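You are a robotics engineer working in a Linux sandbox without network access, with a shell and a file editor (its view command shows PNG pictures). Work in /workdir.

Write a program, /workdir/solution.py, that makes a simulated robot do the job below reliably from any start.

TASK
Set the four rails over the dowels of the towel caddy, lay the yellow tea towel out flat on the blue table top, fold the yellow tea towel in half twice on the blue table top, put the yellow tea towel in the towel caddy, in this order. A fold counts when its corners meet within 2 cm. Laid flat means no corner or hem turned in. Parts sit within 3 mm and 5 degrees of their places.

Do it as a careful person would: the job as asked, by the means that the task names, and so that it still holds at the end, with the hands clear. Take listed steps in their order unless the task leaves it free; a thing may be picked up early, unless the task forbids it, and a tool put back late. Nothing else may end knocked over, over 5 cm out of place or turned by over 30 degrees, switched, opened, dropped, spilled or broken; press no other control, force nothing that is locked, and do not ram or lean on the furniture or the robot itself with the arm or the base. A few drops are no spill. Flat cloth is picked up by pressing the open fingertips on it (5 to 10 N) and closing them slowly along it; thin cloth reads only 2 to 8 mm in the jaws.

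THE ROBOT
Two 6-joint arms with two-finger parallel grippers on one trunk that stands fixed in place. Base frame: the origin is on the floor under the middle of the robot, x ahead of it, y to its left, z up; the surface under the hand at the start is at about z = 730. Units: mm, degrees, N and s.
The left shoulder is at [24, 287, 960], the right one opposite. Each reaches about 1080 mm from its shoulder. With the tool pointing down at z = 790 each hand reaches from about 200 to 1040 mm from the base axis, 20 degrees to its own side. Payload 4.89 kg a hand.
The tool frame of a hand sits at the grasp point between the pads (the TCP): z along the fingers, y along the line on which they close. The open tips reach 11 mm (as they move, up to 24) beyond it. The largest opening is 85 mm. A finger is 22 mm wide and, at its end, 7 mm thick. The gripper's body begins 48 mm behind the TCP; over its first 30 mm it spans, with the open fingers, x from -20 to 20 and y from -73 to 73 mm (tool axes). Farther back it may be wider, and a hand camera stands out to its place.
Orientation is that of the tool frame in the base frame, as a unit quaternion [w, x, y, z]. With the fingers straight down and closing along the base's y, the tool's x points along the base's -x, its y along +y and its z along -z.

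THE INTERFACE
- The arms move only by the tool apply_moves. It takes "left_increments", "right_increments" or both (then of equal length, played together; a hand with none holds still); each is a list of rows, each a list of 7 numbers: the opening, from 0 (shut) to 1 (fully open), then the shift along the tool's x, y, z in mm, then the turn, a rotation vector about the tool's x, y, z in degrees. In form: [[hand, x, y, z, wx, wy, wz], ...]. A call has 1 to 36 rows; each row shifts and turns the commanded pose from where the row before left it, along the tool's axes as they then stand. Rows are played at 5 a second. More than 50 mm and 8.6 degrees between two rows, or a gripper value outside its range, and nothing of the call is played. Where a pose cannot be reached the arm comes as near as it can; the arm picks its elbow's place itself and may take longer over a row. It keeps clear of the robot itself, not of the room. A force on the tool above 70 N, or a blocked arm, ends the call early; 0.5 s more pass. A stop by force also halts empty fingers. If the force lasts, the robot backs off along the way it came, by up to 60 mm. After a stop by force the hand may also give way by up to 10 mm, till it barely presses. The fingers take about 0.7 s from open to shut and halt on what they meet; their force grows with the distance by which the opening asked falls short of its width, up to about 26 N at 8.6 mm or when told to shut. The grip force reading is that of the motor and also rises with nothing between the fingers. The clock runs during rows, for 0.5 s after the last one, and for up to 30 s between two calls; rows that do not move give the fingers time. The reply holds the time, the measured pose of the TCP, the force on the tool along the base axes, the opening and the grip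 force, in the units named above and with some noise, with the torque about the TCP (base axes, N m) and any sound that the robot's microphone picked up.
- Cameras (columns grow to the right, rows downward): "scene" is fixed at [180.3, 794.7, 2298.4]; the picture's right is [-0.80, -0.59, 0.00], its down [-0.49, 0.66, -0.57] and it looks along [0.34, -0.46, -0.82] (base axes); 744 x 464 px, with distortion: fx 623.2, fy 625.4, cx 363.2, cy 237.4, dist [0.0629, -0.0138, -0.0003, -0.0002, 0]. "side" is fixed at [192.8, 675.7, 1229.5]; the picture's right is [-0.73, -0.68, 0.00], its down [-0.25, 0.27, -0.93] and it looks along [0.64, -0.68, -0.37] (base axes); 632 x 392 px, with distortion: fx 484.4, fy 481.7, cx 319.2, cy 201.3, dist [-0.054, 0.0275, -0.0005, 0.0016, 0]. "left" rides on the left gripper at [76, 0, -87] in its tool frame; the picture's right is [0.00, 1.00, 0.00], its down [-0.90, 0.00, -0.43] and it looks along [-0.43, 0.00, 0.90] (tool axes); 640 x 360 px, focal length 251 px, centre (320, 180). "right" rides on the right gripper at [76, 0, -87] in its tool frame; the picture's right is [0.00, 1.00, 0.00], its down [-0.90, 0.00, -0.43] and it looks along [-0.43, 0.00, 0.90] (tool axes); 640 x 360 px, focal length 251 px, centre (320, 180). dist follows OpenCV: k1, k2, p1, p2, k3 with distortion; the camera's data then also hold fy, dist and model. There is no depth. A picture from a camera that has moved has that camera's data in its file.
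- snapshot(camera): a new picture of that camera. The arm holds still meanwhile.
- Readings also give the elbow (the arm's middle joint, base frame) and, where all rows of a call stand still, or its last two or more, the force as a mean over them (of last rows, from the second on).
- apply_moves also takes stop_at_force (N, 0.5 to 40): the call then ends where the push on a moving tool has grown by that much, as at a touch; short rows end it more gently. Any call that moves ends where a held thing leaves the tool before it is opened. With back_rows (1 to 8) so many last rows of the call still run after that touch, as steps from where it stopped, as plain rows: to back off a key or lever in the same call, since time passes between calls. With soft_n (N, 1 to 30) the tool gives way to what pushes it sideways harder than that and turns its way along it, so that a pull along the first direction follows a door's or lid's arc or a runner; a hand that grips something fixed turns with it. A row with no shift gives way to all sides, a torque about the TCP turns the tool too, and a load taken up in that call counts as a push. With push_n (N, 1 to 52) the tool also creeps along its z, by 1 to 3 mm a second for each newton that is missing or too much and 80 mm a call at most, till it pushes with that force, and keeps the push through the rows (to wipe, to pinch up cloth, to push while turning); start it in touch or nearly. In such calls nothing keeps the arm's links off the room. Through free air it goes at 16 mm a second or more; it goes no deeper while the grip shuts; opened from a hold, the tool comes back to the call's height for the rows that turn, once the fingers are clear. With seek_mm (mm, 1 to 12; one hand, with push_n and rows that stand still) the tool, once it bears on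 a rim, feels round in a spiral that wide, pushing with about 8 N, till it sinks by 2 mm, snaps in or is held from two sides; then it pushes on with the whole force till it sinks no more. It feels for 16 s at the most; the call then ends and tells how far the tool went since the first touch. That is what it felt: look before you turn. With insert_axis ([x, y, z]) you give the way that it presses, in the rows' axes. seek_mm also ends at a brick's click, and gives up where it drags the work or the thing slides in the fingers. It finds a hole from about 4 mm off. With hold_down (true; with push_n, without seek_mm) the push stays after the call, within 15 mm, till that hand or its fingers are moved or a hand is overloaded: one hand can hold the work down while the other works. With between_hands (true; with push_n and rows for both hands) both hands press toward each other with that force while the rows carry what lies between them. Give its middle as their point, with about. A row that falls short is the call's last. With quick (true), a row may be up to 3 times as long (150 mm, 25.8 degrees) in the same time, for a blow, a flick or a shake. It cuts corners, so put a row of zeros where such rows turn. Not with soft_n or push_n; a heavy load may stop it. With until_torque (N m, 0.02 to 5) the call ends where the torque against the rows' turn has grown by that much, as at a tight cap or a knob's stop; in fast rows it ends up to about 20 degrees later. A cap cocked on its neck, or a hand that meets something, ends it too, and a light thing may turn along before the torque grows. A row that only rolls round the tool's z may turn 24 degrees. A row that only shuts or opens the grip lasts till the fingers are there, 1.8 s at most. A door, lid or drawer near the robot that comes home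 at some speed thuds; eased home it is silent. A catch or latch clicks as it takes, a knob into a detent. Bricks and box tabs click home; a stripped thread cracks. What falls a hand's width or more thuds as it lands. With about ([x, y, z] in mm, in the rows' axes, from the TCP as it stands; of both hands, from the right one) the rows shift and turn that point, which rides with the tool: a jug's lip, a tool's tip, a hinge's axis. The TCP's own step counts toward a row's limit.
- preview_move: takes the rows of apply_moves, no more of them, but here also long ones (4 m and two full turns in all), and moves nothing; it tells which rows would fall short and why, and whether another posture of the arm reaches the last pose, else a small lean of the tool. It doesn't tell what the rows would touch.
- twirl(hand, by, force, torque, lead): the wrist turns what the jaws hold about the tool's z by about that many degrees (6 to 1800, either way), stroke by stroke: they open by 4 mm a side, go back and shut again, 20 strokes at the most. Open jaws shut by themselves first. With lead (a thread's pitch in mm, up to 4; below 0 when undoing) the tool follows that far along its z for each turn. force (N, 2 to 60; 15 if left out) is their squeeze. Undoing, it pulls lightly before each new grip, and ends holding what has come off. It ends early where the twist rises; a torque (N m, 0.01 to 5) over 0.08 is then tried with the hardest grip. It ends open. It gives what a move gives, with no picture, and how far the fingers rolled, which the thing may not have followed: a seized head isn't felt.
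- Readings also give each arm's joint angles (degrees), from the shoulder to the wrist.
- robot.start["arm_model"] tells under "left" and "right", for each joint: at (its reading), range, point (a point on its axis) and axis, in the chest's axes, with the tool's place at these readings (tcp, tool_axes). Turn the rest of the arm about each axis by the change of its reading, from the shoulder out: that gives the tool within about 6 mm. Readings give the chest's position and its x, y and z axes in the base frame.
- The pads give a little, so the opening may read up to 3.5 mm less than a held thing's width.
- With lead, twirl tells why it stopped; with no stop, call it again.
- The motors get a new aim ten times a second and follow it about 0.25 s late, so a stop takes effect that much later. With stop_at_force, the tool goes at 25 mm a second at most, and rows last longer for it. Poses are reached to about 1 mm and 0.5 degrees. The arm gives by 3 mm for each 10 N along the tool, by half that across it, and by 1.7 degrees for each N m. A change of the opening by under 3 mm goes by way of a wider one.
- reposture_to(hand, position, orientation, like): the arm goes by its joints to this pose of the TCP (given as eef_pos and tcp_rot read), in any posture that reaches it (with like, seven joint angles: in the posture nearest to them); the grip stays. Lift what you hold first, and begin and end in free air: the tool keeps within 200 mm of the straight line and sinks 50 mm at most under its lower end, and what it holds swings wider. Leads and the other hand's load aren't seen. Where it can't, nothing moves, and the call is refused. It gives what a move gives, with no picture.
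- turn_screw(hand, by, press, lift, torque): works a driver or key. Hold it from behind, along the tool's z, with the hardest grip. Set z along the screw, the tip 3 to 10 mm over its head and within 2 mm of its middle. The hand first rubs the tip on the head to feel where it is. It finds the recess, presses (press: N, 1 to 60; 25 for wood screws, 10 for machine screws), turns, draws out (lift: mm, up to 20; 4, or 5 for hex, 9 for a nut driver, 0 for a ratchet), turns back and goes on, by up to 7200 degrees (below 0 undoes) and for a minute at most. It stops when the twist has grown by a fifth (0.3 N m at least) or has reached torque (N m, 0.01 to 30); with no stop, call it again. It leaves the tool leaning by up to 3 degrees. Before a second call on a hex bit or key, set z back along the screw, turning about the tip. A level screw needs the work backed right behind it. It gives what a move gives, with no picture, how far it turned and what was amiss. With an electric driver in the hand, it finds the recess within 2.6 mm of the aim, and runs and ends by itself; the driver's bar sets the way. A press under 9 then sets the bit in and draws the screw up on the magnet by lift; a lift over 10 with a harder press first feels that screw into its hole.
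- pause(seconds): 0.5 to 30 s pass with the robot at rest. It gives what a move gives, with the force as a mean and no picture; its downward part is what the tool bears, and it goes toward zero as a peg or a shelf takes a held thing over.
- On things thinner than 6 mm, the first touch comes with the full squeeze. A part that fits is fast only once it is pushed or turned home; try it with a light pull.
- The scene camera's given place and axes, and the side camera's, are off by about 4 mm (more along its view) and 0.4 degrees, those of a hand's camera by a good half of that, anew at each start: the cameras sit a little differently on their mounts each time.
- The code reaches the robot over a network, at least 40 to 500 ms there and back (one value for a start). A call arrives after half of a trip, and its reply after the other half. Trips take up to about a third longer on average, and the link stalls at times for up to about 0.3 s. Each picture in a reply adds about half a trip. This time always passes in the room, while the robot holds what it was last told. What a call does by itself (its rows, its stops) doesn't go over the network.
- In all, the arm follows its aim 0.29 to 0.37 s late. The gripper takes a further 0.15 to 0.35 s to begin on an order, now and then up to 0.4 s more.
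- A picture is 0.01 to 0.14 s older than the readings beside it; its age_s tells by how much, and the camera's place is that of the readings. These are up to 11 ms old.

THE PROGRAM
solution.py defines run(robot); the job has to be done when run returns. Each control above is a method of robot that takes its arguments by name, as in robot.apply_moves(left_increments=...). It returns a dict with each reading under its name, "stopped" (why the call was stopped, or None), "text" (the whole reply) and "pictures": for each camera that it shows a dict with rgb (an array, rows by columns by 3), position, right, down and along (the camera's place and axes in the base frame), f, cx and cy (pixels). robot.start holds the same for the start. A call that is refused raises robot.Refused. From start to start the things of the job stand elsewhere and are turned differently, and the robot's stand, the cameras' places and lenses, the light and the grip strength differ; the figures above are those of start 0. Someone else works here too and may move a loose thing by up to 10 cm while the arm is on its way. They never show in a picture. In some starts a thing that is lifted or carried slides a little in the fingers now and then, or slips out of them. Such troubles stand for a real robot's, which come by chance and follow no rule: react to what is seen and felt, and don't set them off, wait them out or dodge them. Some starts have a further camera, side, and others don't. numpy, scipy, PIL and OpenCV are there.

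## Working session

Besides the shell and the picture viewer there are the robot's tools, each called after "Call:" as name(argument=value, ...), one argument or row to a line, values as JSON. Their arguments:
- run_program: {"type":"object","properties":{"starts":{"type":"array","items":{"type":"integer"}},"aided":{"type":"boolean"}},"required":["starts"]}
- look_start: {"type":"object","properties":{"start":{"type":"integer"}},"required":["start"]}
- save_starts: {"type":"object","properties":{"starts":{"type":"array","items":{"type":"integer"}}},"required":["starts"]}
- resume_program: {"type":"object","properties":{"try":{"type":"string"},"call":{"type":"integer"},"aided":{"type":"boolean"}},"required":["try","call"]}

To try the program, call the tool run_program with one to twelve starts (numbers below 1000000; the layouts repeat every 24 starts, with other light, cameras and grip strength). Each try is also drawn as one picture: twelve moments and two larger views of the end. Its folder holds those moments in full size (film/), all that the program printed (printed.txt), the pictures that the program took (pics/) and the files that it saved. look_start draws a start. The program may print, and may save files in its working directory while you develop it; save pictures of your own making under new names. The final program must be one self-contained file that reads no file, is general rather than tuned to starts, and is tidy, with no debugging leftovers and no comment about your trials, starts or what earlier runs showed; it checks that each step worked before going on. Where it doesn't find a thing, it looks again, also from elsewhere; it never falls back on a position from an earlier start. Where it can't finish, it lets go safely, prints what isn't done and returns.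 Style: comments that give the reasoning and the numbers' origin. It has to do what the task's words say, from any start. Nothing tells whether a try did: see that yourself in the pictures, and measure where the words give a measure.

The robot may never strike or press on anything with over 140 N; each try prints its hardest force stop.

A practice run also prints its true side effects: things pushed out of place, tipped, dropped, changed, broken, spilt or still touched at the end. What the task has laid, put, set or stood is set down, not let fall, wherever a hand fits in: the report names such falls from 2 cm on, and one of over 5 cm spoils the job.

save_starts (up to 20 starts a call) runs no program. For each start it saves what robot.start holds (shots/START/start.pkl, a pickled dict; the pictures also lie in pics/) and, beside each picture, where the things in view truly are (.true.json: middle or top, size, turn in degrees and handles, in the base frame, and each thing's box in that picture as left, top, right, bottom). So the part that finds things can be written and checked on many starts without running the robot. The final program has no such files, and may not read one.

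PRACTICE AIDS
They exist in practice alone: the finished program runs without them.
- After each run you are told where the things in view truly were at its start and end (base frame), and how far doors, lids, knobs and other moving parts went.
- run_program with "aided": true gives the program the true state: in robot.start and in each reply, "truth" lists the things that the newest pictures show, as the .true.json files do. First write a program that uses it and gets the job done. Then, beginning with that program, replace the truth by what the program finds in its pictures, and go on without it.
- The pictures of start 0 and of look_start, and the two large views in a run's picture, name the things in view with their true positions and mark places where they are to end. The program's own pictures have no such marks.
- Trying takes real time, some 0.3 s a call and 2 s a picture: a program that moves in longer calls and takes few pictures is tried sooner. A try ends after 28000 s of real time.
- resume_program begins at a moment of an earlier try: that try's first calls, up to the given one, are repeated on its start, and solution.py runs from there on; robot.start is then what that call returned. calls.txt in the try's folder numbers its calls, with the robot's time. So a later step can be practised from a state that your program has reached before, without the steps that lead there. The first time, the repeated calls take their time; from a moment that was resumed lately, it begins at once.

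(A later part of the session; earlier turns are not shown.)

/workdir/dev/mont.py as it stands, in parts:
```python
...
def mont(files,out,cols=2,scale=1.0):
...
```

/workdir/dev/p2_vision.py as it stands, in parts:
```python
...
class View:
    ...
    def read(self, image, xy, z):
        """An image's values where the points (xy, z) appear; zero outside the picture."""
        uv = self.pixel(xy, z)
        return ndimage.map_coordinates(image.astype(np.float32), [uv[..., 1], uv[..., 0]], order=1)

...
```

```bash
cd /workdir; cat dev/p3_rails.py; ls; ls -d runs/* 2>/dev/null | tail; ls dev
```

```text
# ---------------------------------------------------------------- looking around

def slot(caddy, side):
    """A rail's place on a side of the board (0 far, 1 left, 2 near, 3 right)."""
    middle = caddy[:2] + direction(caddy[2] + 90 * side) * (BOARD[side % 2] - RAIL_THICK) / 2
    return Rail(middle, caddy[2] + (0 if side % 2 else 90), BOARD_TOP + RAIL_HEIGHT)


class Station:
    """The arms together with what has been learnt about their cameras and about the caddy."""

    def __init__(self, robot):
        self.robot = robot
        self.arms = Arms(robot)
        self.mount = {h: np.zeros(6) for h in HANDS}
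        self.table_colour = {h: None for h in HANDS}
        self.caddy = None              # x, y, yaw of the board
        self.railed = set()            # the sides that have their rail

    def view(self, hand):
        reply = self.robot.snapshot(camera=hand)
        self.arms.now.update(reply)
        view = View(reply["pictures"][hand], self.mount[hand], self.table_colour[hand], self.arms.width(hand))
        self.table_colour[hand] = view.table_colour
        return view

    def look(self, hand, xy, height, yaw=0.0, tilt=0.0):
        """A view from `height` over the table, with xy in the middle of the part that the fingers leave free."""
        # With the tool pointing down, that middle is 11.3 degrees ahead of the vertical.
        R = facing(yaw, tilt)
        p = at(xy - direction(yaw) * height * np.tan(np.radians(11.3 + tilt)), TABLE + height) - R @ CAMERA
        self.arms.go(hand, p, self.arms.lean(hand, p, R), FULL_OPENING, rest=1 + (tilt > 0))
        return self.view(hand)

    def park(self, hand):
        self.arms.rise(hand, TABLE + 200)
        self.arms.go(hand, [560, 430 if hand == "left" else -430, TABLE + 330], DOWN)

    def caddy_in(self, view, hand):
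        """The caddy's pose in this view, or None. Set rails hide the edges, so their holes stand in."""
        guess, contrast = spot_patch(view, view.warm(), BOARD, BOARD_TOP)
        NOTE("spot", guess, round(contrast, 2))
        if contrast < 0.4:
            return None
        bare = copy.copy(view)
        bare.clear = view.clear.copy()
        if self.railed:
            rails = find_rails(view, BOARD_TOP + RAIL_HEIGHT, guess[:2] - 220, guess[:2] + 220)
            found = [(side, r) for side in self.railed for r in rails
                     if np.linalg.norm(r.middle - slot(guess, side).middle) < 45
                     and abs(wrap(r.yaw - slot(guess, side).yaw, 180)) < 6]
            if len(found) < min(len(self.railed), 2):
                return None
            guess[2] += np.median([wrap(r.yaw - slot(guess, side).yaw, 180) for side, r in found])
            guess[:2] += np.median([r.middle - slot(guess, side).middle for side, r in found], axis=0)
            for side in self.railed:
                bare.hide_rail(*slot(guess, side))
        pose, _, support, share = fit_board([bare], guess, self.mount[hand], searches=(4, 3) if self.railed else (14, 5, 3))
        NOTE("fit", guess.round(1), pose.round(2), support, round(share, 2))
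        if len(self.railed) == 4:
            return guess
        both_ways = self.railed or min(support[::2].sum(), support[1::2].sum()) >= 20
        return pose if both_ways and support.sum() >= 30 and share > 0.55 else None

    def find_caddy(self, hand="right"):
        """Check that the caddy is where it was; if it is not, search the table for it."""
        known = [] if self.caddy is None else [(self.caddy[:2], 500), (self.caddy[:2] + [40, -30], 430)]
        for xy, height in known + [((790, -150), 520), ((790, 50), 580), ((830, -350), 580)]:
            view = self.look(hand, np.array(xy), height)
            pose = self.caddy_in(view, hand)
            if pose is not None:
                # One picture is less exact than the calibration, so only a clear shift counts.
                if self.caddy is None or np.abs((pose - self.caddy) * [1, 1, 2.5]).max() > 1.5:
                    self.caddy = pose
                return view
        raise Trouble("the towel caddy is not to be seen")

    def calibrate(self, hand, looks):
        """Correct a camera's mount: the bare board must come out the same from every side and height."""
        views = [self.look(hand, self.caddy[:2] + offset, height, yaw) for offset, height, yaw in looks]
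        pose, mount, support, share = fit_board(views, self.caddy, self.mount[hand], free_mount=True)
        NOTE("CAL", hand, pose.round(2), mount.round(2), support, round(share, 2))
        if support.min() < 50 or share < 0.85:
            raise Trouble("the caddy's outline does not agree between the views")
        self.caddy, self.mount[hand] = pose, mount


# ---------------------------------------------------------------- the rails

RAIL_OPENING = 28.0                    # leaves 6 mm a side and still fits between rails 16 mm apart
RAIL_CLEAR = BOARD_TOP + 2 * RAIL_HEIGHT + 8       # a carried rail's top, to pass 8 mm over the set ones
TRIES=8


class Rails:
    """Sets the four rails with the right hand, which has both the rails and the caddy in reach."""

    def __init__(self, station):
        self.station, self.arms = station, station.arms
        self.shifts = itertools.cycle((0, -35, 35))        # a fallen rail is tried at another spot each time

    def run(self):
        station = self.station
        for _ in range(TRIES):
            side = next(s for s in (0, 2, 1, 3) if s not in station.railed)
            try:
                rail = self.next_rail()
                if rail is not None:
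                    self.set_rail(rail, side)
            except Trouble as trouble:
                print("rails:", str(trouble)[:90], N[0])
                self.free_hands()
            if len(station.railed) == 4:
                return
        raise Trouble("only %d of the four rails are set" % len(station.railed))

    def on_board(self, xy, margin=0.0):
        caddy = self.station.caddy
        return (np.abs((xy - caddy[:2]) @ rotation2(caddy[2])) < BOARD / 2 + margin).all()

    def loose_rails(self, view):
        """The rails that stand on the table or on the board, other than those that are set."""
        caddy = self.station.caddy
        rails = [r for r in find_rails(view, TABLE + RAIL_HEIGHT, (560, -820), (1040, caddy[1] + 300))
                 if r.middle[0] < 960 and not self.on_board(r.middle, 12)]
        for r in find_rails(view, BOARD_TOP + RAIL_HEIGHT, caddy[:2] - 200, caddy[:2] + 200):
            if self.on_board(r.middle) and all(np.linalg.norm(r.middle - slot(caddy, s).middle) > 15 for s in self.station.railed):
                rails.append(r)
        return rails

    def next_rail(self):
        """A standing rail, measured from close above. A fallen one is stood up first, giving None."""
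        station = self.station
        wanted = 4 - len(station.railed)
        views, standing = [], []
        for offset in (None, (-30, -280), (90, -380), (-60, -420), (50, -30)):
            views.append(station.find_caddy() if offset is None else station.look("right", station.caddy[:2] + offset, 420))
            standing += [r for r in self.loose_rails(views[-1]) if all(np.linalg.norm(r.middle - s.middle) > 15 for s in standing)]
            if len(standing) >= wanted:
                break
        else:
            fallen = self.fallen_rail(views, standing + [slot(station.caddy, s) for s in station.railed])
            if fallen is not None:
                return self.stand_up(fallen)
        NOTE("standing", len(standing), "views", len(views))
        # Nearest first, so that no rail is carried over another.
        for rough in sorted(standing, key=lambda r: abs(r.middle[1] - station.caddy[1])):
            for rail in self.loose_rails(station.look("right", rough.middle, 310, rough.yaw)):
                if np.linalg.norm(rail.middle - rough.middle) < 15:
                    return rail
        raise Trouble("no loose rail is to be seen")

    def tilt_for(self, *rails):
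        """The least tipping of the hand along the rail that brings all these places within reach."""
        return next((t for t in range(0, 30, 5)
                     if all(self.arms.stretch("right", at(r.middle, r.top), facing(r.yaw, t)) <= 800 for r in rails)), 30)

    def pick(self, rail, tilt):
        """Grip a standing rail by its middle; returns the height of the TCP over the rail's top."""
        arms, R = self.arms, facing(rail.yaw, tilt)
        along = direction(rail.yaw)
        arms.follow({"right": [(at(rail.middle, rail.top + 70), R, RAIL_OPENING), (at(rail.middle, rail.top + 32),)]})
        arms.trim("right", at(rail.middle, rail.top + 32), R, within=1.0)
        if held_hole(self.station.view("right"), rail.middle - along * HOLE_PITCH / 2, along, rail.top) is None:
            raise Trouble("the rail is no longer where it was seen")
        # The pads then cover two thirds of the rail's height; a tipped hand stays higher for its camera's sake.
        if arms.go("right", at(rail.middle, rail.top - 4 + tilt / 4), step=8, stop_at_force=6):
            raise Trouble("the fingers met something beside the rail")
        arms.go("right", opening=0)
        if abs(arms.width("right") - RAIL_THICK) > 3:
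            raise Trouble("the fingers did not close on a rail")
        return arms.pose("right")[0][2] - rail.top

    def in_hand(self, over):
        """Where the held rail's middle and top are, from the TCP; it may have slid since it was gripped."""
        view = self.station.view("right")
        if self.arms.width("right") < RAIL_THICK / 2:
            raise Slipped("the rail has left the fingers")
        p, R = self.arms.pose("right")
        along = unit(-R[:2, 0])
        top = held_top(view, p[:2], along, p[2] - over)
        NOTE("slide", round(top - (p[2] - over), 1))
        top = top if abs(top - (p[2] - over)) > 2 else p[2] - over
        hole = held_hole(view, p[:2] - along * HOLE_PITCH / 2, along, top)
        if hole is None:
            raise Trouble("the rail has slid too far in the fingers")
        return along * ((hole - p[:2]) @ along + HOLE_PITCH / 2), p[2] - top

    def set_rail(self, rail, side):
        arms, caddy = self.arms, self.station.caddy
        place = slot(caddy, side)
        tilt = self.tilt_for(rail, place)
        over = self.pick(rail, tilt)
        R = facing(place.yaw, tilt)
        # The rail turns over the middle of the board and comes to its dowels low and from inside,
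        # away from the leaflet and from the table's edge.
        inside = place.middle + 45 * unit(caddy[:2] - place.middle)
        way = [rail.middle, caddy[:2], inside] if side % 2 == 0 else [rail.middle, inside]
        arms.follow({"right": [(at(xy, RAIL_CLEAR + over), R if k else None) for k, xy in enumerate(way)]}, step=24)
        for seek in (4, 7):
            offset, over = self.in_hand(over)
            xy, seat = place.middle - offset, place.top + over
            hover = seat + DOWEL_LENGTH + 6
            arms.follow({"right": [(at(inside, hover),), (at(xy, hover),)]}, step=16)
            arms.trim("right", at(xy, hover), R)
            arms.go("right", at(xy, seat - 3), step=4, stop_at_force=4)
            NOTE("side", side, "tilt", tilt, "off", offset.round(1), "contact", (arms.pose("right")[0] - at(xy, seat)).round(1))
            if arms.pose("right")[0][2] > seat + 4:
                arms.press("right", 15, seek_mm=seek)
                NOTE("  seek", (arms.pose("right")[0] - at(xy, seat)).round(1))
            if abs(arms.pose("right")[0][2] - seat) < 6:
                break
            arms.follow({"right": [(at(arms.aim["right"][0], hover),), (at(inside, hover), R)]}, step=12)
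        else:
            raise Trouble("the rail did not find its dowels")
        arms.press("right", 20, rows=5)
        place = place._replace(middle=arms.pose("right")[0][:2] + offset)      # a seek may drag the caddy along
        arms.go("right", arms.aim["right"][0] + 3 * UP, opening=RAIL_OPENING)
        arms.rise("right", place.top + 70)
        self.check_seat(place)
        self.station.railed.add(side)

    def check_seat(self, place):
        inward = unit(self.station.caddy[:2] - place.middle)
        for shift, height in ((25, 330), (80, 400)):
            view = self.station.look("right", place.middle + shift * inward, height, place.yaw)
            for r in find_rails(view, place.top, place.middle - 130, place.middle + 130):
                NOTE("  seat", (r.middle - place.middle).round(1), round(wrap(r.yaw - place.yaw, 180), 1))
                if np.linalg.norm(r.middle - place.middle) < 5 and abs(wrap(r.yaw - place.yaw, 180)) < 3:
                    return
        raise Trouble("the rail is not seen in its place")

    def put_on_board(self, hand, xy, opening):
        """Put a held rail down on the board, which is flat, free and far from the table's edges."""
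        arms, caddy = self.arms, self.station.caddy
        tilt = np.degrees(np.arcsin(-arms.aim[hand][1][2, 0]))
        arms.rise(hand, RAIL_CLEAR + 5, step=24)
        arms.go(hand, at(xy, RAIL_CLEAR + 5), facing(caddy[2], tilt), step=24)
        arms.go(hand, at(xy, BOARD_TOP + 10), step=6, stop_at_force=4)
        arms.go(hand, arms.aim[hand][0] + UP, opening=opening)
        arms.rise(hand, RAIL_CLEAR + 40)

    def free_hands(self):
        """After trouble: set down what is still held, and get clear."""
        arms = self.arms
        for hand in HANDS:
            with contextlib.suppress(Trouble):
                if arms.opening[hand] == 0 and arms.width(hand) > RAIL_THICK / 2:
                    spot = self.station.caddy[:2] + [-10, 45 if hand == "left" else 0]
                    self.put_on_board(hand, spot, arms.width(hand) + 12)
            arms.get_clear(hand, RAIL_CLEAR + 60)
        self.station.park("left")

    def fallen_rail(self, views, upright):
        """(x, y, yaw) of the brown bar that is none of the upright rails, or None."""
        def bar(view, low, high, cell):
            for rail in upright:
                view.hide_rail(*rail)
            return spot_patch(view, view.brown(), (RAIL_LENGTH, RAIL_HEIGHT), TABLE + RAIL_THICK + 6, low, high, cell)

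        bars = [bar(view, (600, -760), (950, self.station.caddy[1] + 200), 4.0) for view in views]
        NOTE("bars", *[np.r_[b[0], round(b[1], 2)] for b in bars])
        for rough, _ in sorted(bars, key=lambda b: -b[1])[:3]:
            view = self.station.look("right", rough[:2], 380, rough[2])
            pose, contrast = bar(view, rough[:2] - 30, rough[:2] + 30, 2.0)
            NOTE("fallen", rough, pose, round(contrast, 2))
            if contrast > 0.25:
                return pose
        return None

    def pick_lying(self, pose, shift, tilt=0):
        """Grip a fallen rail across its width, `shift` from its middle."""
        arms = self.arms
        grip, R = pose[:2] + shift * direction(pose[2]), facing(pose[2], tilt)
        arms.follow({"right": [(at(grip, TABLE + 130), R, 60), (at(grip, TABLE + 85),)]})
        arms.go("right", at(grip, TABLE + 10), step=6, stop_at_force=4)
        arms.go("right", arms.aim["right"][0] + 5 * UP)
        arms.go("right", opening=0)
        NOTE("lying", arms.pose("right")[0], arms.width("right"))
        if not RAIL_THICK - 3 < arms.width("right") < RAIL_HEIGHT + 6:
            arms.go("right", opening=60)
            raise Trouble("the fallen rail was not caught")

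    def stand_up(self, pose):
        """Bring a fallen rail to the middle of the board, where it lies flat, and roll it upright there."""
        arms, caddy = self.arms, self.station.caddy
        if np.abs((pose - caddy) * [1, 1, 2]).max() > 45:
            if pose[1] > -400 and pose[2] < -45:
                pose = pose + [0, 0, 180]          # across the table, the hand can only tip away from its shoulder
            self.pick_lying(pose, next(self.shifts), self.tilt_for(Rail(pose[:2], pose[2], TABLE + 30)))
            return self.put_on_board("right", caddy[:2], arms.width("right") + 14)
        self.pick_lying(pose, 45)
        if arms.width("right") < RAIL_HEIGHT - 5:
            return self.put_on_board("right", caddy[:2] + [45, 0], RAIL_OPENING)
        # Each hand gives half of the quarter roll by leaning toward the other. The rail's middle lies
        # 17 mm beyond the giving TCP; the taking hand grips 4 mm below the face that is to be the top.
        middle = at(caddy[:2] + [-15, 45], RAIL_CLEAR)
        ahead = np.array([1.0, 0.0, 0.0])
        giving, taking = turn(ahead, 45) @ DOWN, turn(ahead, -45) @ DOWN
        give = middle + 45 * ahead - 17 * giving[:, 2]
        take = middle - 40 * ahead - 16 * taking[:, 2]
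        arms.follow({"left": [(take - 200 * taking[:, 2], taking, 40)]})
        arms.rise("right", RAIL_CLEAR, step=24)
        arms.follow({"right": [(give, giving)]}, step=24)
        arms.go("left", take - 45 * taking[:, 2])
        arms.go("left", take, step=8, stop_at_force=6)
        arms.go("left", opening=0)
        NOTE("handover", arms.width("left"), arms.force("left"), arms.pose("left")[0] - take, arms.pose("right")[0] - give)
        if abs(arms.width("left") - RAIL_THICK) > 4:
            arms.follow({"left": [(None, None, 40), (take - 200 * taking[:, 2],)]})
            raise Trouble("the left hand missed the rail")
        arms.go("right", opening=60)
        arms.go("right", give - 200 * giving[:, 2])
        self.put_on_board("left", middle[:2] - 40 * ahead[:2], RAIL_OPENING)
        self.station.park("left")
__pycache__
dev
pics
runs
shots
solution.py
start0
runs/043_start4
runs/043_start6
runs/044_start0
runs/044_start1
runs/044_start11
runs/044_start14
runs/044_start15
runs/044_start2
runs/044_start3
runs/044_start6
base0.py
cam.py
ed.py
ex1.py
ex10.py
ex11.py
ex12.py
ex13.py
ex14.py
ex15.py
ex16.py
ex17.py
ex18.py
ex19.py
ex2.py
ex20.py
ex21.py
ex22.py
ex23.py
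ex3.py
ex4.py
ex5.py
ex6.py
ex7.py
ex8.py
ex9.py
kin.py
last.sh
mk.sh
mont.py
n.sh
old
p1_motion.py
p2_vision.py
p3_rails.py
p4_outline.py
p5_towel.py
p6_fold.py
r.sh
s.sh
xlib.py
```

```bash
cd /workdir; ls runs/044_start14 | head -80 | tr '\n' ' '; echo; grep -E "STEP|SEEN|TRUE" runs/044_start14/notes.log | tail -22 | cut -c1-170; echo; grep -E "STEP|SEEN" runs/044_start6/notes.log | tail -8 | cut -c1-150; diff <(sed -n '/def draw(self/,/def draw_side/p' dev/old/p5_towel.py) <(sed -n '/def draw(self/,/def draw_side/p' dev/p5_towel.py)
```

```text
calls.txt film film.png h0027.png h0030.png h0032.png h0041.png h0044.png h0046.png moves.log notes.log o0020.png o0057.png o0071.png o0080.png o0087.png o0099.png o0108.png o0117.png o0132.png o0142.png o0148.png o0154.png o0156.png o0162.png o0170.png o0176.png o0191.png pics printed.txt solution.py 
[117] SEEN box [780. 344.] 89.6 [500. 361.] area 1.01 slack 10.9 xmin 599 hem 488 6
[117] TRUE  [[610,587,731],[602,98,737],[958,94,731],[964,587,731]] 1.0 737.0 [354, 489, 356, 493]
[117] STEP first_fold
[132] SEEN box [695. 343.] 90.8 [499. 189.] area 0.51 slack 13.8 xmin 601 hem 489 10
[132] TRUE  [[613,586,733],[613,94,738],[614,93,731],[613,590,731]] 0.51 738.0 [4, 492, 7, 497]
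[132] STEP swing_strip
[142] SEEN box [847. 267.] 11.7 [497. 185.] area 0.5 slack 13.4 xmin 592 hem 169 2
[142] TRUE  [[1060,404,733],[593,306,738],[590,304,731],[1064,406,731]] 0.51 740.0 [5, 477, 8, 485]
[142] STEP second_fold
[148] TRUE edge [[1029,359,733],[561,300,707],[570,300,700],[1034,360,731]] 0.5 739.0 [5, 472, 11, 469]
[154] TRUE arc2 [[848,347,733],[616,288,999],[614,280,997],[853,348,731]] 0.27 999.0 [5, 358, 8, 364]
[156] TRUE arc2 [[848,347,733],[769,321,845],[768,313,843],[853,348,731]] 0.26 845.0 [5, 140, 8, 145]
[162] SEEN box [739. 250.] 4.3 [253. 188.] area 0.26 slack 10.4 xmin 607 hem 173 2
[162] TRUE  [[848,347,733],[854,338,733],[851,335,741],[853,349,731]] 0.26 752.0 [6, 11, 9, 17]
[162] STEP swing_packet
[170] SEEN box [734. 191.] 178.0 [256. 188.] area 0.26 slack 9.7 xmin 608 hem 177 3
[170] TRUE  [[616,107,733],[611,117,733],[615,118,739],[611,106,731]] 0.27 750.0 [5, 11, 7, 15]
[170] STEP stow
[176] TRUE edge [[563,106,723],[558,116,726],[560,116,733],[560,106,717]] 0.26 746.0 [7, 12, 7, 19]
[184] TRUE down [[868,-162,780],[869,-151,785],[870,-158,768],[867,-162,783]] 0.23 785.0 [3, 12, 18, 16]
[191] SEEN box [783. -85.] 6.1 [252. 183.] area 0.23 slack 33.4 xmin 650 hem 177 2
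[191] TRUE  [[910,-158,750],[915,-149,747],[901,-157,745],[917,-157,751]] 0.26 760.0 [7, 11, 16, 17]

[111] SEEN box [774. 288.] 90.2 [498. 363.] area 1.01 slack 12.3 xmin 593 hem 485 7
[130] SEEN box [727. 282.] 93.6 [499. 326.] area 0.86 slack 40.3 xmin 578 hem 498 11
[139] SEEN box [774. 285.] 90.0 [498. 361.] area 1.02 slack 7.5 xmin 593 hem 491 3
[139] STEP first_fold
[154] SEEN box [702. 292.] 89.6 [500. 185.] area 0.51 slack 7.2 xmin 610 hem 492 6
[154] STEP swing_strip
[163] SEEN box [800. 261.] 32.7 [482. 215.] area 0.46 slack 66.5 xmin 602 hem 175 2
[163] STEP second_fold
3a4,5
>         # A hand keeps the lean that its path's end calls for, so that the same edge of the fingers touches all along.
>         lean = {h: self.reach(h, path[-1][0], 0, facing(path[-1][1]))[1] @ facing(path[-1][1]).T for h, path in paths.items()}
6c8
<             return [self.reach(hand, xy, height, facing(yaw)) for xy, yaw in paths[hand][steps]]
---
>             return [self.reach(hand, xy, height, lean[hand] @ facing(yaw)) for xy, yaw in paths[hand][steps]]
8c10
<         arms.follow({h: [(*route(h, np.s_[:1], 100)[0], opening)] + route(h, np.s_[:1], 30) for h in paths})
---
>         arms.follow({h: [(*route(h, np.s_[:1], 90)[0], opening)] + route(h, np.s_[:1], 30) for h in paths})
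11c13
<         arms.follow({h: route(h, np.s_[1:], self.tips(h)[2]) for h in paths}, step=14, push_n=4)
---
>         arms.follow({h: route(h, np.s_[1:], self.tips(h)[2] - 0.5) for h in paths}, step=11, push_n=4)
14,188c16
<     def take_overhang(self, y, splay):
<         """Grip what sticks out over the table's edge at y[hand], one finger above and one below, so that it stays flat."""
<         arms = self.arms
< 
<         def lower_tip(hand, back, height, opening):
<             R = pitched(hand, 50, splay)
<             upward = R[:, 1] * np.sign(R[2, 1])
<             beyond = TIPS - 13 * (opening / FULL_OPENING) ** 2
<             return at((self.near - back, y[hand]), TABLE + height) - beyond * R[:, 2] + opening / 2 * upward, R, opening
< 
<         arms.follow({h: [lower_tip(h, 45, 60, 74), lower_tip(h, 45, -44, 74), lower_tip(h, 12, -44, 74)] for h in HANDS})
<         arms.follow({h: [lower_tip(h, 5, -42, 74), lower_tip(h, 5, 5, 74)] for h in HANDS}, step=8)
<         SNAP("left"); SNAP("right")
<         arms.follow({h: [lower_tip(h, 5, 5, opening) for opening in range(60, -1, -10)] for h in HANDS}, rest=3)
<         NOTE("overhang", [arms.width(h) for h in HANDS], [arms.force(h) for h in HANDS])
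< 
<     def stretch(self, span):
<         """Part the hands until the cloth between them is taut; tells how far apart they got."""
<         arms = self.arms
<         apart = self.tips("left") - self.tips("right")
<         shift = unit(apart) * (span - np.linalg.norm(apart)) / 2
<         arms.follow({h: [(arms.aim[h][0] + s * shift,)] for h, s in zip(HANDS, (1, -1))}, step=5, stop_at_force=2.5)
<         self.check_hold(*HANDS)
<         NOTE("stretch", span, np.linalg.norm(self.tips("left") - self.tips("right")).round(), arms.force("left"), arms.force("right"))
<         return np.linalg.norm(self.tips("left") - self.tips("right"))
< 
< 
< class Spreader:
<     """Finds two corners of a long hem by letting the towel hang: its lowest point is always a corner."""
< 
<     def __init__(self, cloth):
<         self.cloth, self.arms, self.station = cloth, cloth.arms, cloth.station
<         self.R = {}                            # how each hand is turned while it holds the towel
< 
<     def eye(self, hand, under, yaw):
<         """Look at what hangs `under` this xy from 300 mm away and 30 degrees above, so that the blue top lies behind it."""
<         R = facing(yaw, 52)
<         camera = at(under - 300 * direction(yaw), TABLE + 240)
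<         self.arms.go(hand, camera - R @ [76, 0, -87], R, FULL_OPENING, rest=2)
<         view = self.station.view(hand)
<         mask = self.cloth.top.towel_in(view, 340)
<         point = hanging_corner(view, mask, under, BITE)
<         SHOW2(view, mask, point)
<         return view.position, point
< 
<     def hang(self, holder, under, height, step=20):
<         self.cloth.carry(**{holder: [(under, height, self.R[holder])]}, step=step)
< 
<     def find_lowest(self, holder, taker, under, yaw):
<         """Bring the lowest corner close over the table and find it in two views; None if they disagree."""
<         for _ in range(5):
<             first, seen = self.eye(taker, under, yaw - 18)
<             if seen is not None and abs(seen[2] - TABLE - 85) < 30:
<                 break
<             height = self.cloth.tips(holder)[2] - (110 if seen is None else seen[2] - TABLE - 85)
<             if not 200 < height < 700:
<                 raise Trouble("the hanging towel is not to be seen")
<             self.hang(holder, under, height)
<         second, again = self.eye(taker, under, yaw + 18)
<         if seen is None or again is None:
<             return None
<         point, miss = crossing((first, second), (seen, again))
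<         NOTE("tip", point.round(), "miss", round(miss, 1), "length", round(self.cloth.tips(holder)[2] + TABLE - point[2])); TRUTH("hang")
<         return point if miss < 6 and np.linalg.norm(point[:2] - under) < 130 and point[2] > TABLE + 30 else None
< 
<     def take_lowest(self, holder, taker):
<         """Hang the towel from one hand and grip its lowest corner with the other; returns the drop between them."""
<         cloth, arms = self.cloth, self.arms
<         under = np.array([cloth.near + 145, cloth.right + (180 if holder == "left" else 130)])
<         start = cloth.tips(holder)
<         cloth.carry(**{holder: [(start[:2], max(start[2], 300), self.R[holder]), (under, 630, self.R[holder])]}, step=40)
<         for swing in (0, 25, -22, 10):
<             yaw = (40 if taker == "right" else -10) + swing
<             point = self.find_lowest(holder, taker, under, yaw)
<             if point is None:
<                 continue
<             lift = max(TABLE + 75 - point[2], 0)           # room for the camera under the taking hand
<             if lift > 3:
<                 self.hang(holder, under, cloth.tips(holder)[2] + lift, step=10)
<             R = self.R[taker] = facing(yaw, 65)
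<             grip = point + lift * UP + 2 * R[:, 2]
<             arms.follow({taker: [(grip - 130 * R[:, 2], R), (grip - 60 * R[:, 2],)]})
<             arms.go(taker, grip, step=12)
<             SNAP(taker)
<             arms.go(taker, opening=0)
<             NOTE("took", taker, arms.width(taker))
<             if THINNEST < arms.width(taker) < 6:
<                 return cloth.tips(holder)[2] + TABLE - grip[2]
<             arms.follow({taker: [(None, None, FULL_OPENING), (grip - 130 * R[:, 2],)]})
<         raise Trouble("the hanging corner could not be gripped")
< 
<     def both(self, x, y, span, *heights):
<         self.cloth.carry(**{h: [((x, y + s * span / 2), z, self.R[h])] for h, s, z in zip(HANDS, (1, -1), heights * 2)})
< 
<     def diagonal(self, y):
<         """From any heap to two opposite corners in the hands; returns how far apart these are."""
<         cloth, arms = self.cloth, self.arms
<         outline = cloth.survey()
<         corner = outline.corner(unit(np.array([cloth.near + 135, cloth.right + 250]) - outline.points.mean(0) + [1, 0]))
<         yaw = wrap(heading(corner.inward) + 90, 180)
<         cloth.pinch("left", corner.tip + 30 * corner.inward, yaw)
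<         self.R["left"] = facing(yaw)
<         holder, taker = HANDS
<         for round_ in range(4):
<             drop = self.take_lowest(holder, taker)
<             self.both(cloth.near + 180, y, max(drop - 70, 220), 350)
<             span = cloth.stretch(600) if drop > 440 and round_ else 0
<             if span > 490:
<                 return span
<             self.both(cloth.near + 180, y, max(0.6 * drop, 220), 250)
<             p, R = arms.aim[holder]
<             arms.follow({holder: [(None, None, 60), (p - 60 * R[:, 2],), (p - 120 * R[:, 2] + 60 * UP,)]})
<             holder, taker = taker, holder
<         raise Trouble("two opposite corners were not found")
< 
<     def hem(self):
<         """From two opposite corners to the two ends of a long hem, by way of the table."""
<         cloth, both = self.cloth, self.both
<         y = cloth.right + 300
<         span = self.diagonal(y - 50)
<         TRUTH("diagonal")
<         both(cloth.near + 340, y, span - 25, 320)
<         both(cloth.near + 335, y, span - 25, 250)
<         self.R["left"] = facing(-10, 30)
<         both(cloth.near + 100, y, span - 35, 20, 140)
<         cloth.let_go("left", away=(0, 30))
<         flaps = cloth.outline(self.station.look("left", np.array([cloth.near + 220, y + 60]), 560))
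<         corner = flaps.corner(direction(30))
<         apart = np.linalg.norm(corner.tip - cloth.tips("right")[:2])
<         NOTE("flap", corner.tip.round(), round(apart), round(heading(corner.inward))); TRUTH("flaps")
<         if corner.tip[0] < cloth.near + 190 or not 320 < apart < 490:
<             raise Trouble("the far corner of the long hem does not lie open")
<         cloth.pinch("left", corner.tip + BITE * corner.inward, heading(corner.inward) + 90)
<         self.R["left"] = facing(-90, 25)
<         both(cloth.near + 200, y - 50, 300, 300)
<         both(cloth.near + 220, y + 10, 370, 420)
<         span = cloth.stretch(500)
<         TRUTH("hem")
<         if not 380 < span < 495:
<             raise Trouble("the hands do not hold the two ends of a long hem")
<         return span
< 
<     def run(self):
<         cloth, both = self.cloth, self.both
<         span = self.hem() - 15
<         y = cloth.right + 310
<         both(cloth.near + 260, y, span, 370)
<         both(cloth.near + 250, y, span, 320)
<         self.R["right"] = facing(50, 15)
<         both(cloth.near + 45, y, span, 130)
<         both(cloth.near + 110, y, span, 20)
<         cloth.let_go(*HANDS)
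<         self.station.park("right")
<         outline = cloth.survey()
<         corners = {"left": outline.corner(direction(45)), "right": outline.corner(direction(-45))}
<         hem = corners["left"].tip - corners["right"].tip
<         NOTE("far", corners["right"].tip.round(), corners["left"].tip.round(), np.linalg.norm(hem).round()); TRUTH("pass1")
<         if not 440 < np.linalg.norm(hem) < 515:
<             raise Trouble("the far corners do not lie open")
<         along = unit(hem)
<         for hand, side in (("right", 1), ("left", -1)):
<             cloth.pinch(hand, corners[hand].tip + 20 * side * along + 10 * across(along), heading(along) + 180, opening=40)
<         self.R = {h: facing(-90) for h in HANDS}
<         y = cloth.right + 315
<         both(cloth.near + 230, y, 420, 200)
<         both(cloth.near + 260, y, 420, 400)
<         span = cloth.stretch(500) - 10
<         TRUTH("hem2")
<         both(cloth.near + 365, y, span, 380)
<         both(cloth.near + 360, y, span, 325)
<         self.R = {h: turn([0, 1, 0], -45) @ facing(-90) for h in HANDS}
<         both(cloth.near + 220, y, span, 215)
<         both(cloth.near + 45, y, span, 14)
<         cloth.let_go(*HANDS, away=(-70, 0), opening=20)
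<         self.station.park("right")
---
>     def draw_side(self, ends, inset, x):
```

```bash
cd /workdir; awk '$0 ~ / 15[5-9] | 16[0-2] /' runs/044_start6/moves.log | cut -c1-170 | tail -14; python3 - <<'E'
import sys; sys.path.insert(0,'dev')
from mont import mont
import cv2
ims=[cv2.imread('runs/044_start14/o%04d.png'%n)[80:410,110:610] for n in (117,132,142,162,170)]+[cv2.imread('runs/044_start6/o0163.png')[80:410,110:610]]
mont(ims,'/tmp/m.jpg',3,1)
E
ls runs/044_start14/pics | tail -3; cat dev/mont.py
```

```text
left [697.1 423.1 783.2] [696.3, 424.4, 781.4] [0.1, -0.5, -0.1] 0.1 27.7 373.4 155 
right [700.8 101.6 784. ] [700.7, 100.9, 781.4] [0.4, 0.3, -0.4] 0.1 36.0 373.4 155 
left [697.1 423.1 728.2] [696.9, 424.8, 757.7] [0.4, 0.0, 0.8] 0.1 28.2 375.4 156 stopped in row 7 (left hand): the force on the tool changed by as much
right [700.8 101.6 729. ] [701.3, 100.4, 755.9] [-0.3, 1.1, 1.6] 0.1 36.0 377.5 157 stopped in row 7 (right hand): the force on the tool changed by as muc
left [983.4 185.2 757.2] [983.5, 184.5, 754.5] [-0.8, -0.4, -0.3] 0.1 28.2 385.4 158 
right [669.5 183.7 755.4] [669.0, 183.7, 755.8] [-0.8, -1.2, 5.6] 0.1 36.0 385.4 158 
left [983.4 185.2 843.2] [983.1, 185.4, 843.4] [0.2, 0.2, 0.0] 0.1 27.9 387.3 159 
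right [669.5 183.7 844. ] [670.0, 184.2, 841.7] [0.0, -0.3, -0.6] 0.1 36.6 387.3 159 
right [669.5 183.7 930. ] [669.2, 182.3, 928.2] [0.4, -0.3, -0.6] 0.1 36.3 388.4 160 
right [ 560. -430. 1060.] [559.9, -431.2, 1054.9] [-0.1, -0.1, 0.5] 0.1 35.9 391.9 161 
left [ 722.6  288.7 1243. ] [720.4, 290.3, 1242.2] [-0.4, 0.5, 0.1] 84.8 0.1 395.0 162 
223_left.png
231_right.json
231_right.png
import sys,cv2,numpy as np
def mont(files,out,cols=2,scale=1.0):
    ims=[cv2.imread(f) if isinstance(f,str) else f for f in files]
    ims=[cv2.resize(i,None,fx=scale,fy=scale,interpolation=cv2.INTER_CUBIC if scale>1 else cv2.INTER_AREA) for i in ims]
    H=max(i.shape[0] for i in ims);W=max(i.shape[1] for i in ims)
    rows=(len(ims)+cols-1)//cols
    M=np.zeros((rows*H,cols*W,3),np.uint8)
    for k,i in enumerate(ims):
        M[k//cols*H:k//cols*H+i.shape[0],k%cols*W:k%cols*W+i.shape[1]]=i
        if isinstance(files[k],str): cv2.putText(M,files[k].split('/')[-1][:-4],(k%cols*W+3,k//cols*H+14),0,0.5,(0,255,0),1)
    cv2.imwrite(out,M,[cv2.IMWRITE_JPEG_QUALITY,90])
if __name__=='__main__':
    mont(sys.argv[3:],'/tmp/m.jpg',int(sys.argv[1]),float(sys.argv[2]))
```

View /tmp/m.jpg

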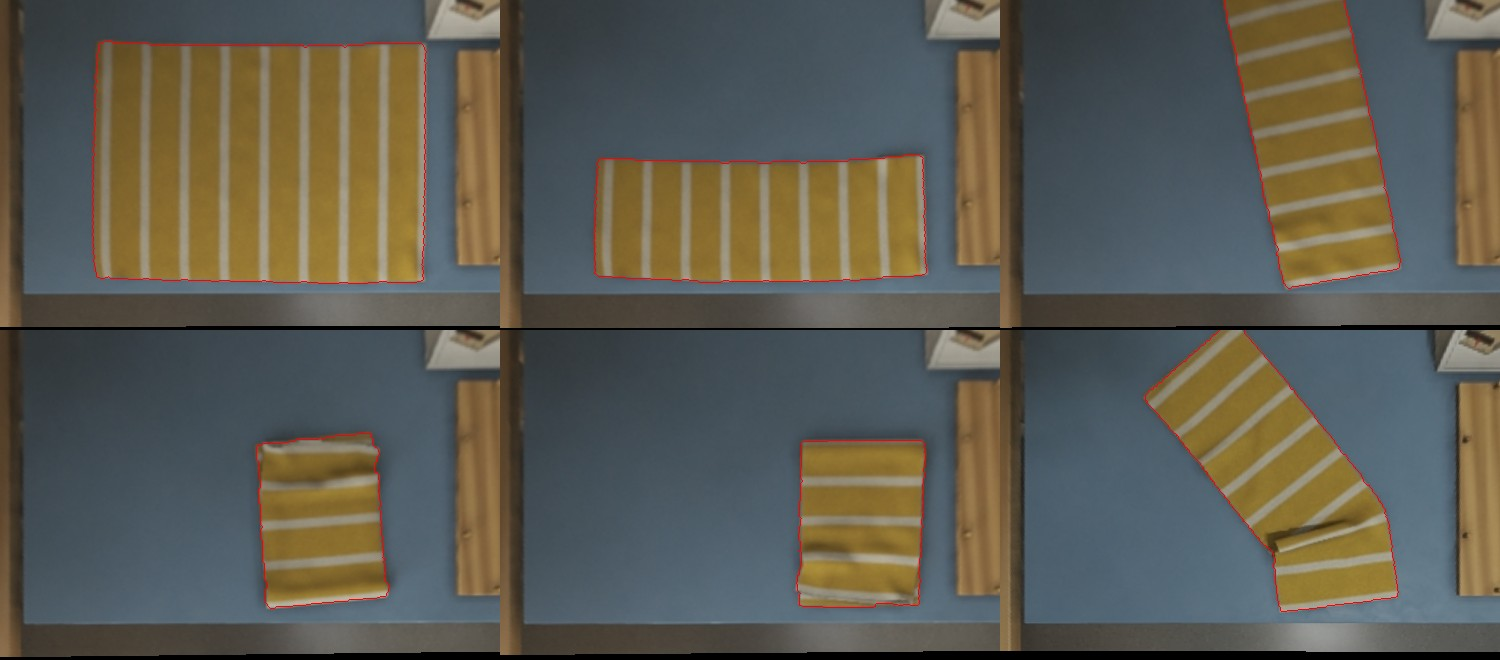

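```bash
cd /workdir; python3 - <<'E'
import glob,re
for d in sorted(glob.glob('runs/04[34]_*')):
    L=open(d+'/moves.log').read().split('\n')
    for i in range(len(L)-4):
        if 'stopped in row' in L[i] and 'stopped in row' in L[i+1] and L[i].startswith('left') and L[i+1].startswith('right') and L[i+2].startswith('left') and L[i+3].startswith('right'):
            def p(l):
                b=re.findall(r'\[([^\]]*)\]',l); return [[float(x) for x in re.split('[ ,]+',s.strip())] for s in b[:3]]
            a,b,c,e=map(p,L[i:i+4])
            if a[1][2]>780: continue
            print(d[5:],'L touch %.1f F%.1f end aim %.1f z %.1f F %.1f |'%(a[1][2],a[2][2],c[0][2],c[1][2],c[2][2]),'R touch %.1f F%.1f aim %.1f z %.1f F %.1f'%(b[1][2],b[2][2],e[0][2],e[1][2],e[2][2]),'dx',round(c[0][0]-a[1][0]))
E
grep -n "push_n" runs/044_start6/calls.txt | tail -2 | cut -c1-300
```

```text
043_start0 L touch 756.1 F0.8 end aim 755.3 z 756.8 F 1.3 | R touch 756.0 F2.1 aim 756.0 z 755.8 F 4.7 dx 286
043_start1 L touch 755.2 F1.6 end aim 755.2 z 755.4 F 3.6 | R touch 755.3 F2.5 aim 755.3 z 755.2 F 2.3 dx -69
043_start1 L touch 755.3 F1.9 end aim 755.3 z 755.2 F 4.1 | R touch 755.3 F2.7 aim 755.3 z 755.2 F 3.3 dx -44
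043_start1 L touch 755.4 F1.9 end aim 755.4 z 755.4 F 4.1 | R touch 755.1 F2.4 aim 755.1 z 755.1 F 4.5 dx -34
043_start11 L touch 755.1 F1.6 end aim 755.1 z 755.3 F 5.0 | R touch 755.3 F0.3 aim 755.3 z 755.0 F 3.0 dx -39
043_start14 L touch 755.3 F1.6 end aim 755.3 z 755.2 F 3.7 | R touch 755.3 F1.9 aim 755.3 z 755.3 F 4.2 dx -83
043_start2 L touch 755.3 F0.5 end aim 755.3 z 755.3 F 3.5 | R touch 755.5 F1.3 aim 755.5 z 755.3 F 3.6 dx -27
043_start2 L touch 755.2 F2.0 end aim 755.2 z 755.2 F 4.5 | R touch 755.3 F1.0 aim 755.3 z 755.4 F 3.8 dx -59
043_start2 L touch 755.5 F2.8 end aim 755.5 z 755.1 F 4.0 | R touch 755.4 F1.7 aim 755.4 z 755.2 F 4.4 dx -49
043_start4 L touch 755.2 F1.2 end aim 755.2 z 755.1 F 4.7 | R touch 755.2 F0.8 aim 755.2 z 755.0 F 3.6 dx -39
043_start4 L touch 755.3 F1.1 end aim 755.3 z 755.3 F 4.9 | R touch 755.1 F0.3 aim 755.1 z 755.2 F 4.2 dx -29
043_start4 L touch 755.1 F2.4 end aim 755.1 z 755.3 F 4.6 | R touch 755.2 F1.7 aim 755.2 z 755.0 F 4.0 dx -54
043_start4 L touch 756.0 F2.1 end aim 755.2 z 757.0 F 0.3 | R touch 756.1 F2.1 aim 756.1 z 755.9 F 4.4 dx 286
043_start6 L touch 755.3 F1.2 end aim 755.3 z 755.1 F 5.2 | R touch 755.3 F1.0 aim 755.3 z 755.1 F 3.8 dx -60
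043_start6 L touch 755.1 F1.8 end aim 755.1 z 755.2 F 3.8 | R touch 755.2 F3.4 aim 755.2 z 755.3 F 3.1 dx -27
043_start6 L touch 755.4 F2.4 end aim 755.4 z 755.1 F 4.3 | R touch 755.3 F0.7 aim 755.3 z 755.3 F 2.9 dx -48
044_start0 L touch 755.2 F2.0 end aim 754.7 z 755.4 F 3.3 | R touch 756.0 F1.8 aim 755.5 z 755.8 F 3.5 dx 39
044_start0 L touch 755.5 F1.6 end aim 755.0 z 755.2 F 5.2 | R touch 755.5 F1.8 aim 755.0 z 755.3 F 3.6 dx -61
044_start0 L touch 755.3 F2.0 end aim 754.8 z 755.3 F 3.9 | R touch 756.5 F1.1 aim 756.0 z 756.2 F 2.4 dx 66
044_start0 L touch 755.2 F1.7 end aim 754.7 z 755.1 F 5.5 | R touch 756.5 F1.0 aim 756.0 z 756.3 F 4.3 dx 9
044_start0 L touch 755.1 F2.0 end aim 754.6 z 755.2 F 4.7 | R touch 755.4 F0.6 aim 754.9 z 755.2 F 3.5 dx -50
044_start0 L touch 755.3 F1.2 end aim 754.8 z 755.3 F 4.0 | R touch 756.5 F1.0 aim 756.0 z 755.7 F 1.6 dx 103
044_start0 L touch 755.5 F1.2 end aim 755.0 z 755.2 F 4.1 | R touch 755.4 F1.8 aim 754.9 z 755.2 F 4.3 dx -75
044_start0 L touch 755.2 F0.8 end aim 754.7 z 755.2 F 4.7 | R touch 756.4 F1.4 aim 755.9 z 756.1 F 3.9 dx 66
044_start0 L touch 755.5 F2.3 end aim 755.0 z 755.1 F 5.4 | R touch 756.1 F1.1 aim 755.6 z 756.1 F 2.8 dx 5
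044_start1 L touch 755.2 F1.9 end aim 754.7 z 754.9 F 3.5 | R touch 756.2 F1.4 aim 755.7 z 756.0 F 3.8 dx 72
044_start1 L touch 755.2 F1.4 end aim 754.7 z 754.9 F 4.4 | R touch 755.5 F-0.1 aim 755.0 z 755.2 F 3.7 dx -97
044_start1 L touch 755.3 F2.4 end aim 754.8 z 755.3 F 3.8 | R touch 756.1 F1.5 aim 755.6 z 756.7 F 2.3 dx 86
044_start1 L touch 755.2 F0.7 end aim 754.7 z 755.2 F 5.2 | R touch 755.3 F1.1 aim 754.8 z 755.2 F 4.6 dx -38
044_start1 L touch 755.3 F0.3 end aim 754.8 z 755.1 F 4.0 | R touch 756.8 F0.9 aim 756.3 z 756.7 F 4.1 dx 85
044_start1 L touch 755.1 F1.7 end aim 754.6 z 755.2 F 4.9 | R touch 756.5 F0.7 aim 756.0 z 757.4 F -0.1 dx 3
044_start1 L touch 755.3 F1.2 end aim 754.8 z 755.3 F 3.6 | R touch 755.3 F0.8 aim 754.8 z 755.2 F 2.6 dx -42
044_start1 L touch 755.5 F0.8 end aim 755.0 z 755.4 F 4.0 | R touch 757.0 F0.3 aim 756.4 z 756.3 F 2.1 dx 67
044_start1 L touch 755.2 F2.4 end aim 754.7 z 755.0 F 5.9 | R touch 756.6 F0.4 aim 756.1 z 757.4 F 0.2 dx 6
044_start11 L touch 755.3 F1.8 end aim 754.8 z 755.1 F 3.4 | R touch 755.3 F2.4 aim 754.8 z 755.1 F 4.0 dx 52
044_start11 L touch 755.3 F2.1 end aim 754.8 z 755.2 F 4.0 | R touch 755.3 F1.5 aim 754.8 z 755.1 F 4.1 dx -83
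044_start11 L touch 755.3 F2.0 end aim 754.8 z 755.3 F 4.6 | R touch 755.2 F1.3 aim 754.7 z 755.1 F 5.0 dx 79
044_start11 L touch 757.9 F1.4 end aim 757.3 z 756.6 F 0.7 | R touch 756.2 F0.7 aim 755.7 z 755.9 F 2.5 dx 291
044_start14 L touch 755.3 F1.3 end aim 754.8 z 755.2 F 4.5 | R touch 757.0 F1.0 aim 756.5 z 756.7 F 2.2 dx 73
044_start14 L touch 755.4 F1.4 end aim 754.9 z 755.2 F 3.4 | R touch 755.3 F1.6 aim 754.8 z 755.0 F 4.4 dx -78
044_start14 L touch 755.4 F1.8 end aim 754.9 z 755.2 F 5.8 | R touch 756.8 F0.7 aim 756.3 z 756.8 F 3.5 dx 88
044_start14 L touch 755.4 F2.6 end aim 754.9 z 755.1 F 6.1 | R touch 756.2 F0.7 aim 755.7 z 756.2 F 1.5 dx 6
044_start14 L touch 757.3 F1.1 end aim 756.8 z 756.6 F 0.0 | R touch 755.9 F1.7 aim 755.4 z 755.8 F 4.3 dx 297
044_start15 L touch 755.2 F2.0 end aim 754.7 z 755.1 F 3.5 | R touch 755.4 F2.4 aim 754.9 z 755.3 F 3.0 dx 43
044_start15 L touch 755.3 F2.3 end aim 754.8 z 755.0 F 4.6 | R touch 755.2 F0.8 aim 754.7 z 754.8 F 4.0 dx -101
044_start15 L touch 755.3 F2.4 end aim 754.8 z 755.2 F 3.3 | R touch 755.5 F1.2 aim 755.0 z 755.3 F 3.4 dx 68
044_start15 L touch 755.2 F1.4 end aim 754.7 z 755.2 F 3.8 | R touch 755.2 F1.7 aim 754.7 z 755.2 F 4.0 dx -36
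044_start15 L touch 755.3 F1.7 end aim 754.8 z 755.1 F 4.6 | R touch 755.3 F1.5 aim 754.8 z 755.0 F 5.9 dx 80
044_start15 L touch 755.3 F2.4 end aim 754.8 z 755.1 F 3.5 | R touch 755.4 F1.8 aim 754.9 z 755.2 F 3.5 dx -33
044_start15 L touch 755.3 F1.9 end aim 754.8 z 755.0 F 3.2 | R touch 755.2 F0.7 aim 754.7 z 755.2 F 4.3 dx 80
044_start2 L touch 755.3 F1.8 end aim 754.8 z 755.2 F 3.3 | R touch 757.2 F1.9 aim 756.7 z 757.2 F 0.3 dx 74
044_start2 L touch 755.2 F2.1 end aim 754.7 z 755.0 F 3.5 | R touch 755.4 F0.9 aim 754.9 z 755.2 F 2.8 dx -98
044_start2 L touch 755.4 F1.2 end aim 754.9 z 755.2 F 2.7 | R touch 756.4 F1.4 aim 755.8 z 756.8 F 2.1 dx 69
044_start2 L touch 755.3 F1.5 end aim 754.8 z 755.2 F 4.8 | R touch 756.8 F1.6 aim 756.3 z 757.0 F 2.2 dx 8
044_start2 L touch 755.2 F2.1 end aim 754.7 z 755.4 F 3.7 | R touch 755.2 F0.6 aim 754.7 z 755.3 F 2.8 dx -50
044_start2 L touch 755.3 F2.4 end aim 754.8 z 755.2 F 6.2 | R touch 756.9 F1.8 aim 756.4 z 756.5 F 2.8 dx 80
044_start2 L touch 755.3 F1.7 end aim 754.8 z 755.3 F 3.9 | R touch 757.1 F1.5 aim 756.6 z 759.0 F -0.8 dx 8
044_start2 L touch 755.4 F1.7 end aim 754.9 z 755.0 F 4.3 | R touch 755.4 F1.9 aim 754.9 z 755.3 F 3.5 dx -39
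044_start2 L touch 755.4 F1.0 end aim 754.9 z 755.1 F 3.9 | R touch 757.0 F1.9 aim 756.5 z 756.9 F 3.4 dx 83
044_start3 L touch 755.3 F1.5 end aim 754.8 z 755.2 F 3.3 | R touch 755.6 F0.9 aim 755.2 z 757.0 F 0.8 dx 57
044_start3 L touch 755.2 F1.6 end aim 754.7 z 755.3 F 3.5 | R touch 755.3 F-0.1 aim 754.8 z 755.1 F 4.0 dx -76
044_start3 L touch 755.2 F2.7 end aim 754.7 z 755.2 F 2.2 | R touch 756.8 F0.1 aim 756.3 z 756.2 F 3.4 dx 66
044_start3 L touch 755.3 F2.3 end aim 754.8 z 755.2 F 4.1 | R touch 756.9 F1.1 aim 756.4 z 756.6 F 0.8 dx 7
044_start3 L touch 755.4 F2.0 end aim 754.9 z 755.1 F 3.3 | R touch 755.3 F2.3 aim 754.8 z 755.3 F 3.4 dx -48
044_start3 L touch 755.3 F1.7 end aim 754.8 z 755.2 F 4.2 | R touch 757.1 F1.3 aim 756.5 z 755.9 F 0.5 dx 102
044_start6 L touch 755.2 F1.6 end aim 754.7 z 755.2 F 4.0 | R touch 756.5 F1.0 aim 756.0 z 756.2 F 4.7 dx 65
044_start6 L touch 755.2 F1.5 end aim 754.7 z 755.3 F 5.2 | R touch 755.4 F0.8 aim 754.9 z 755.0 F 3.9 dx -87
044_start6 L touch 755.2 F1.8 end aim 754.7 z 755.2 F 4.5 | R touch 755.6 F1.4 aim 755.1 z 756.0 F 3.1 dx 71
044_start6 L touch 755.3 F0.6 end aim 754.8 z 755.0 F 4.7 | R touch 755.4 F0.9 aim 754.9 z 755.1 F 2.3 dx -40
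044_start6 L touch 755.3 F1.8 end aim 754.8 z 755.1 F 4.1 | R touch 756.5 F1.0 aim 756.0 z 756.3 F 0.6 dx 84
044_start6 L touch 757.7 F0.8 end aim 757.2 z 754.5 F -0.3 | R touch 755.9 F1.6 aim 755.4 z 755.8 F 5.6 dx 286
```

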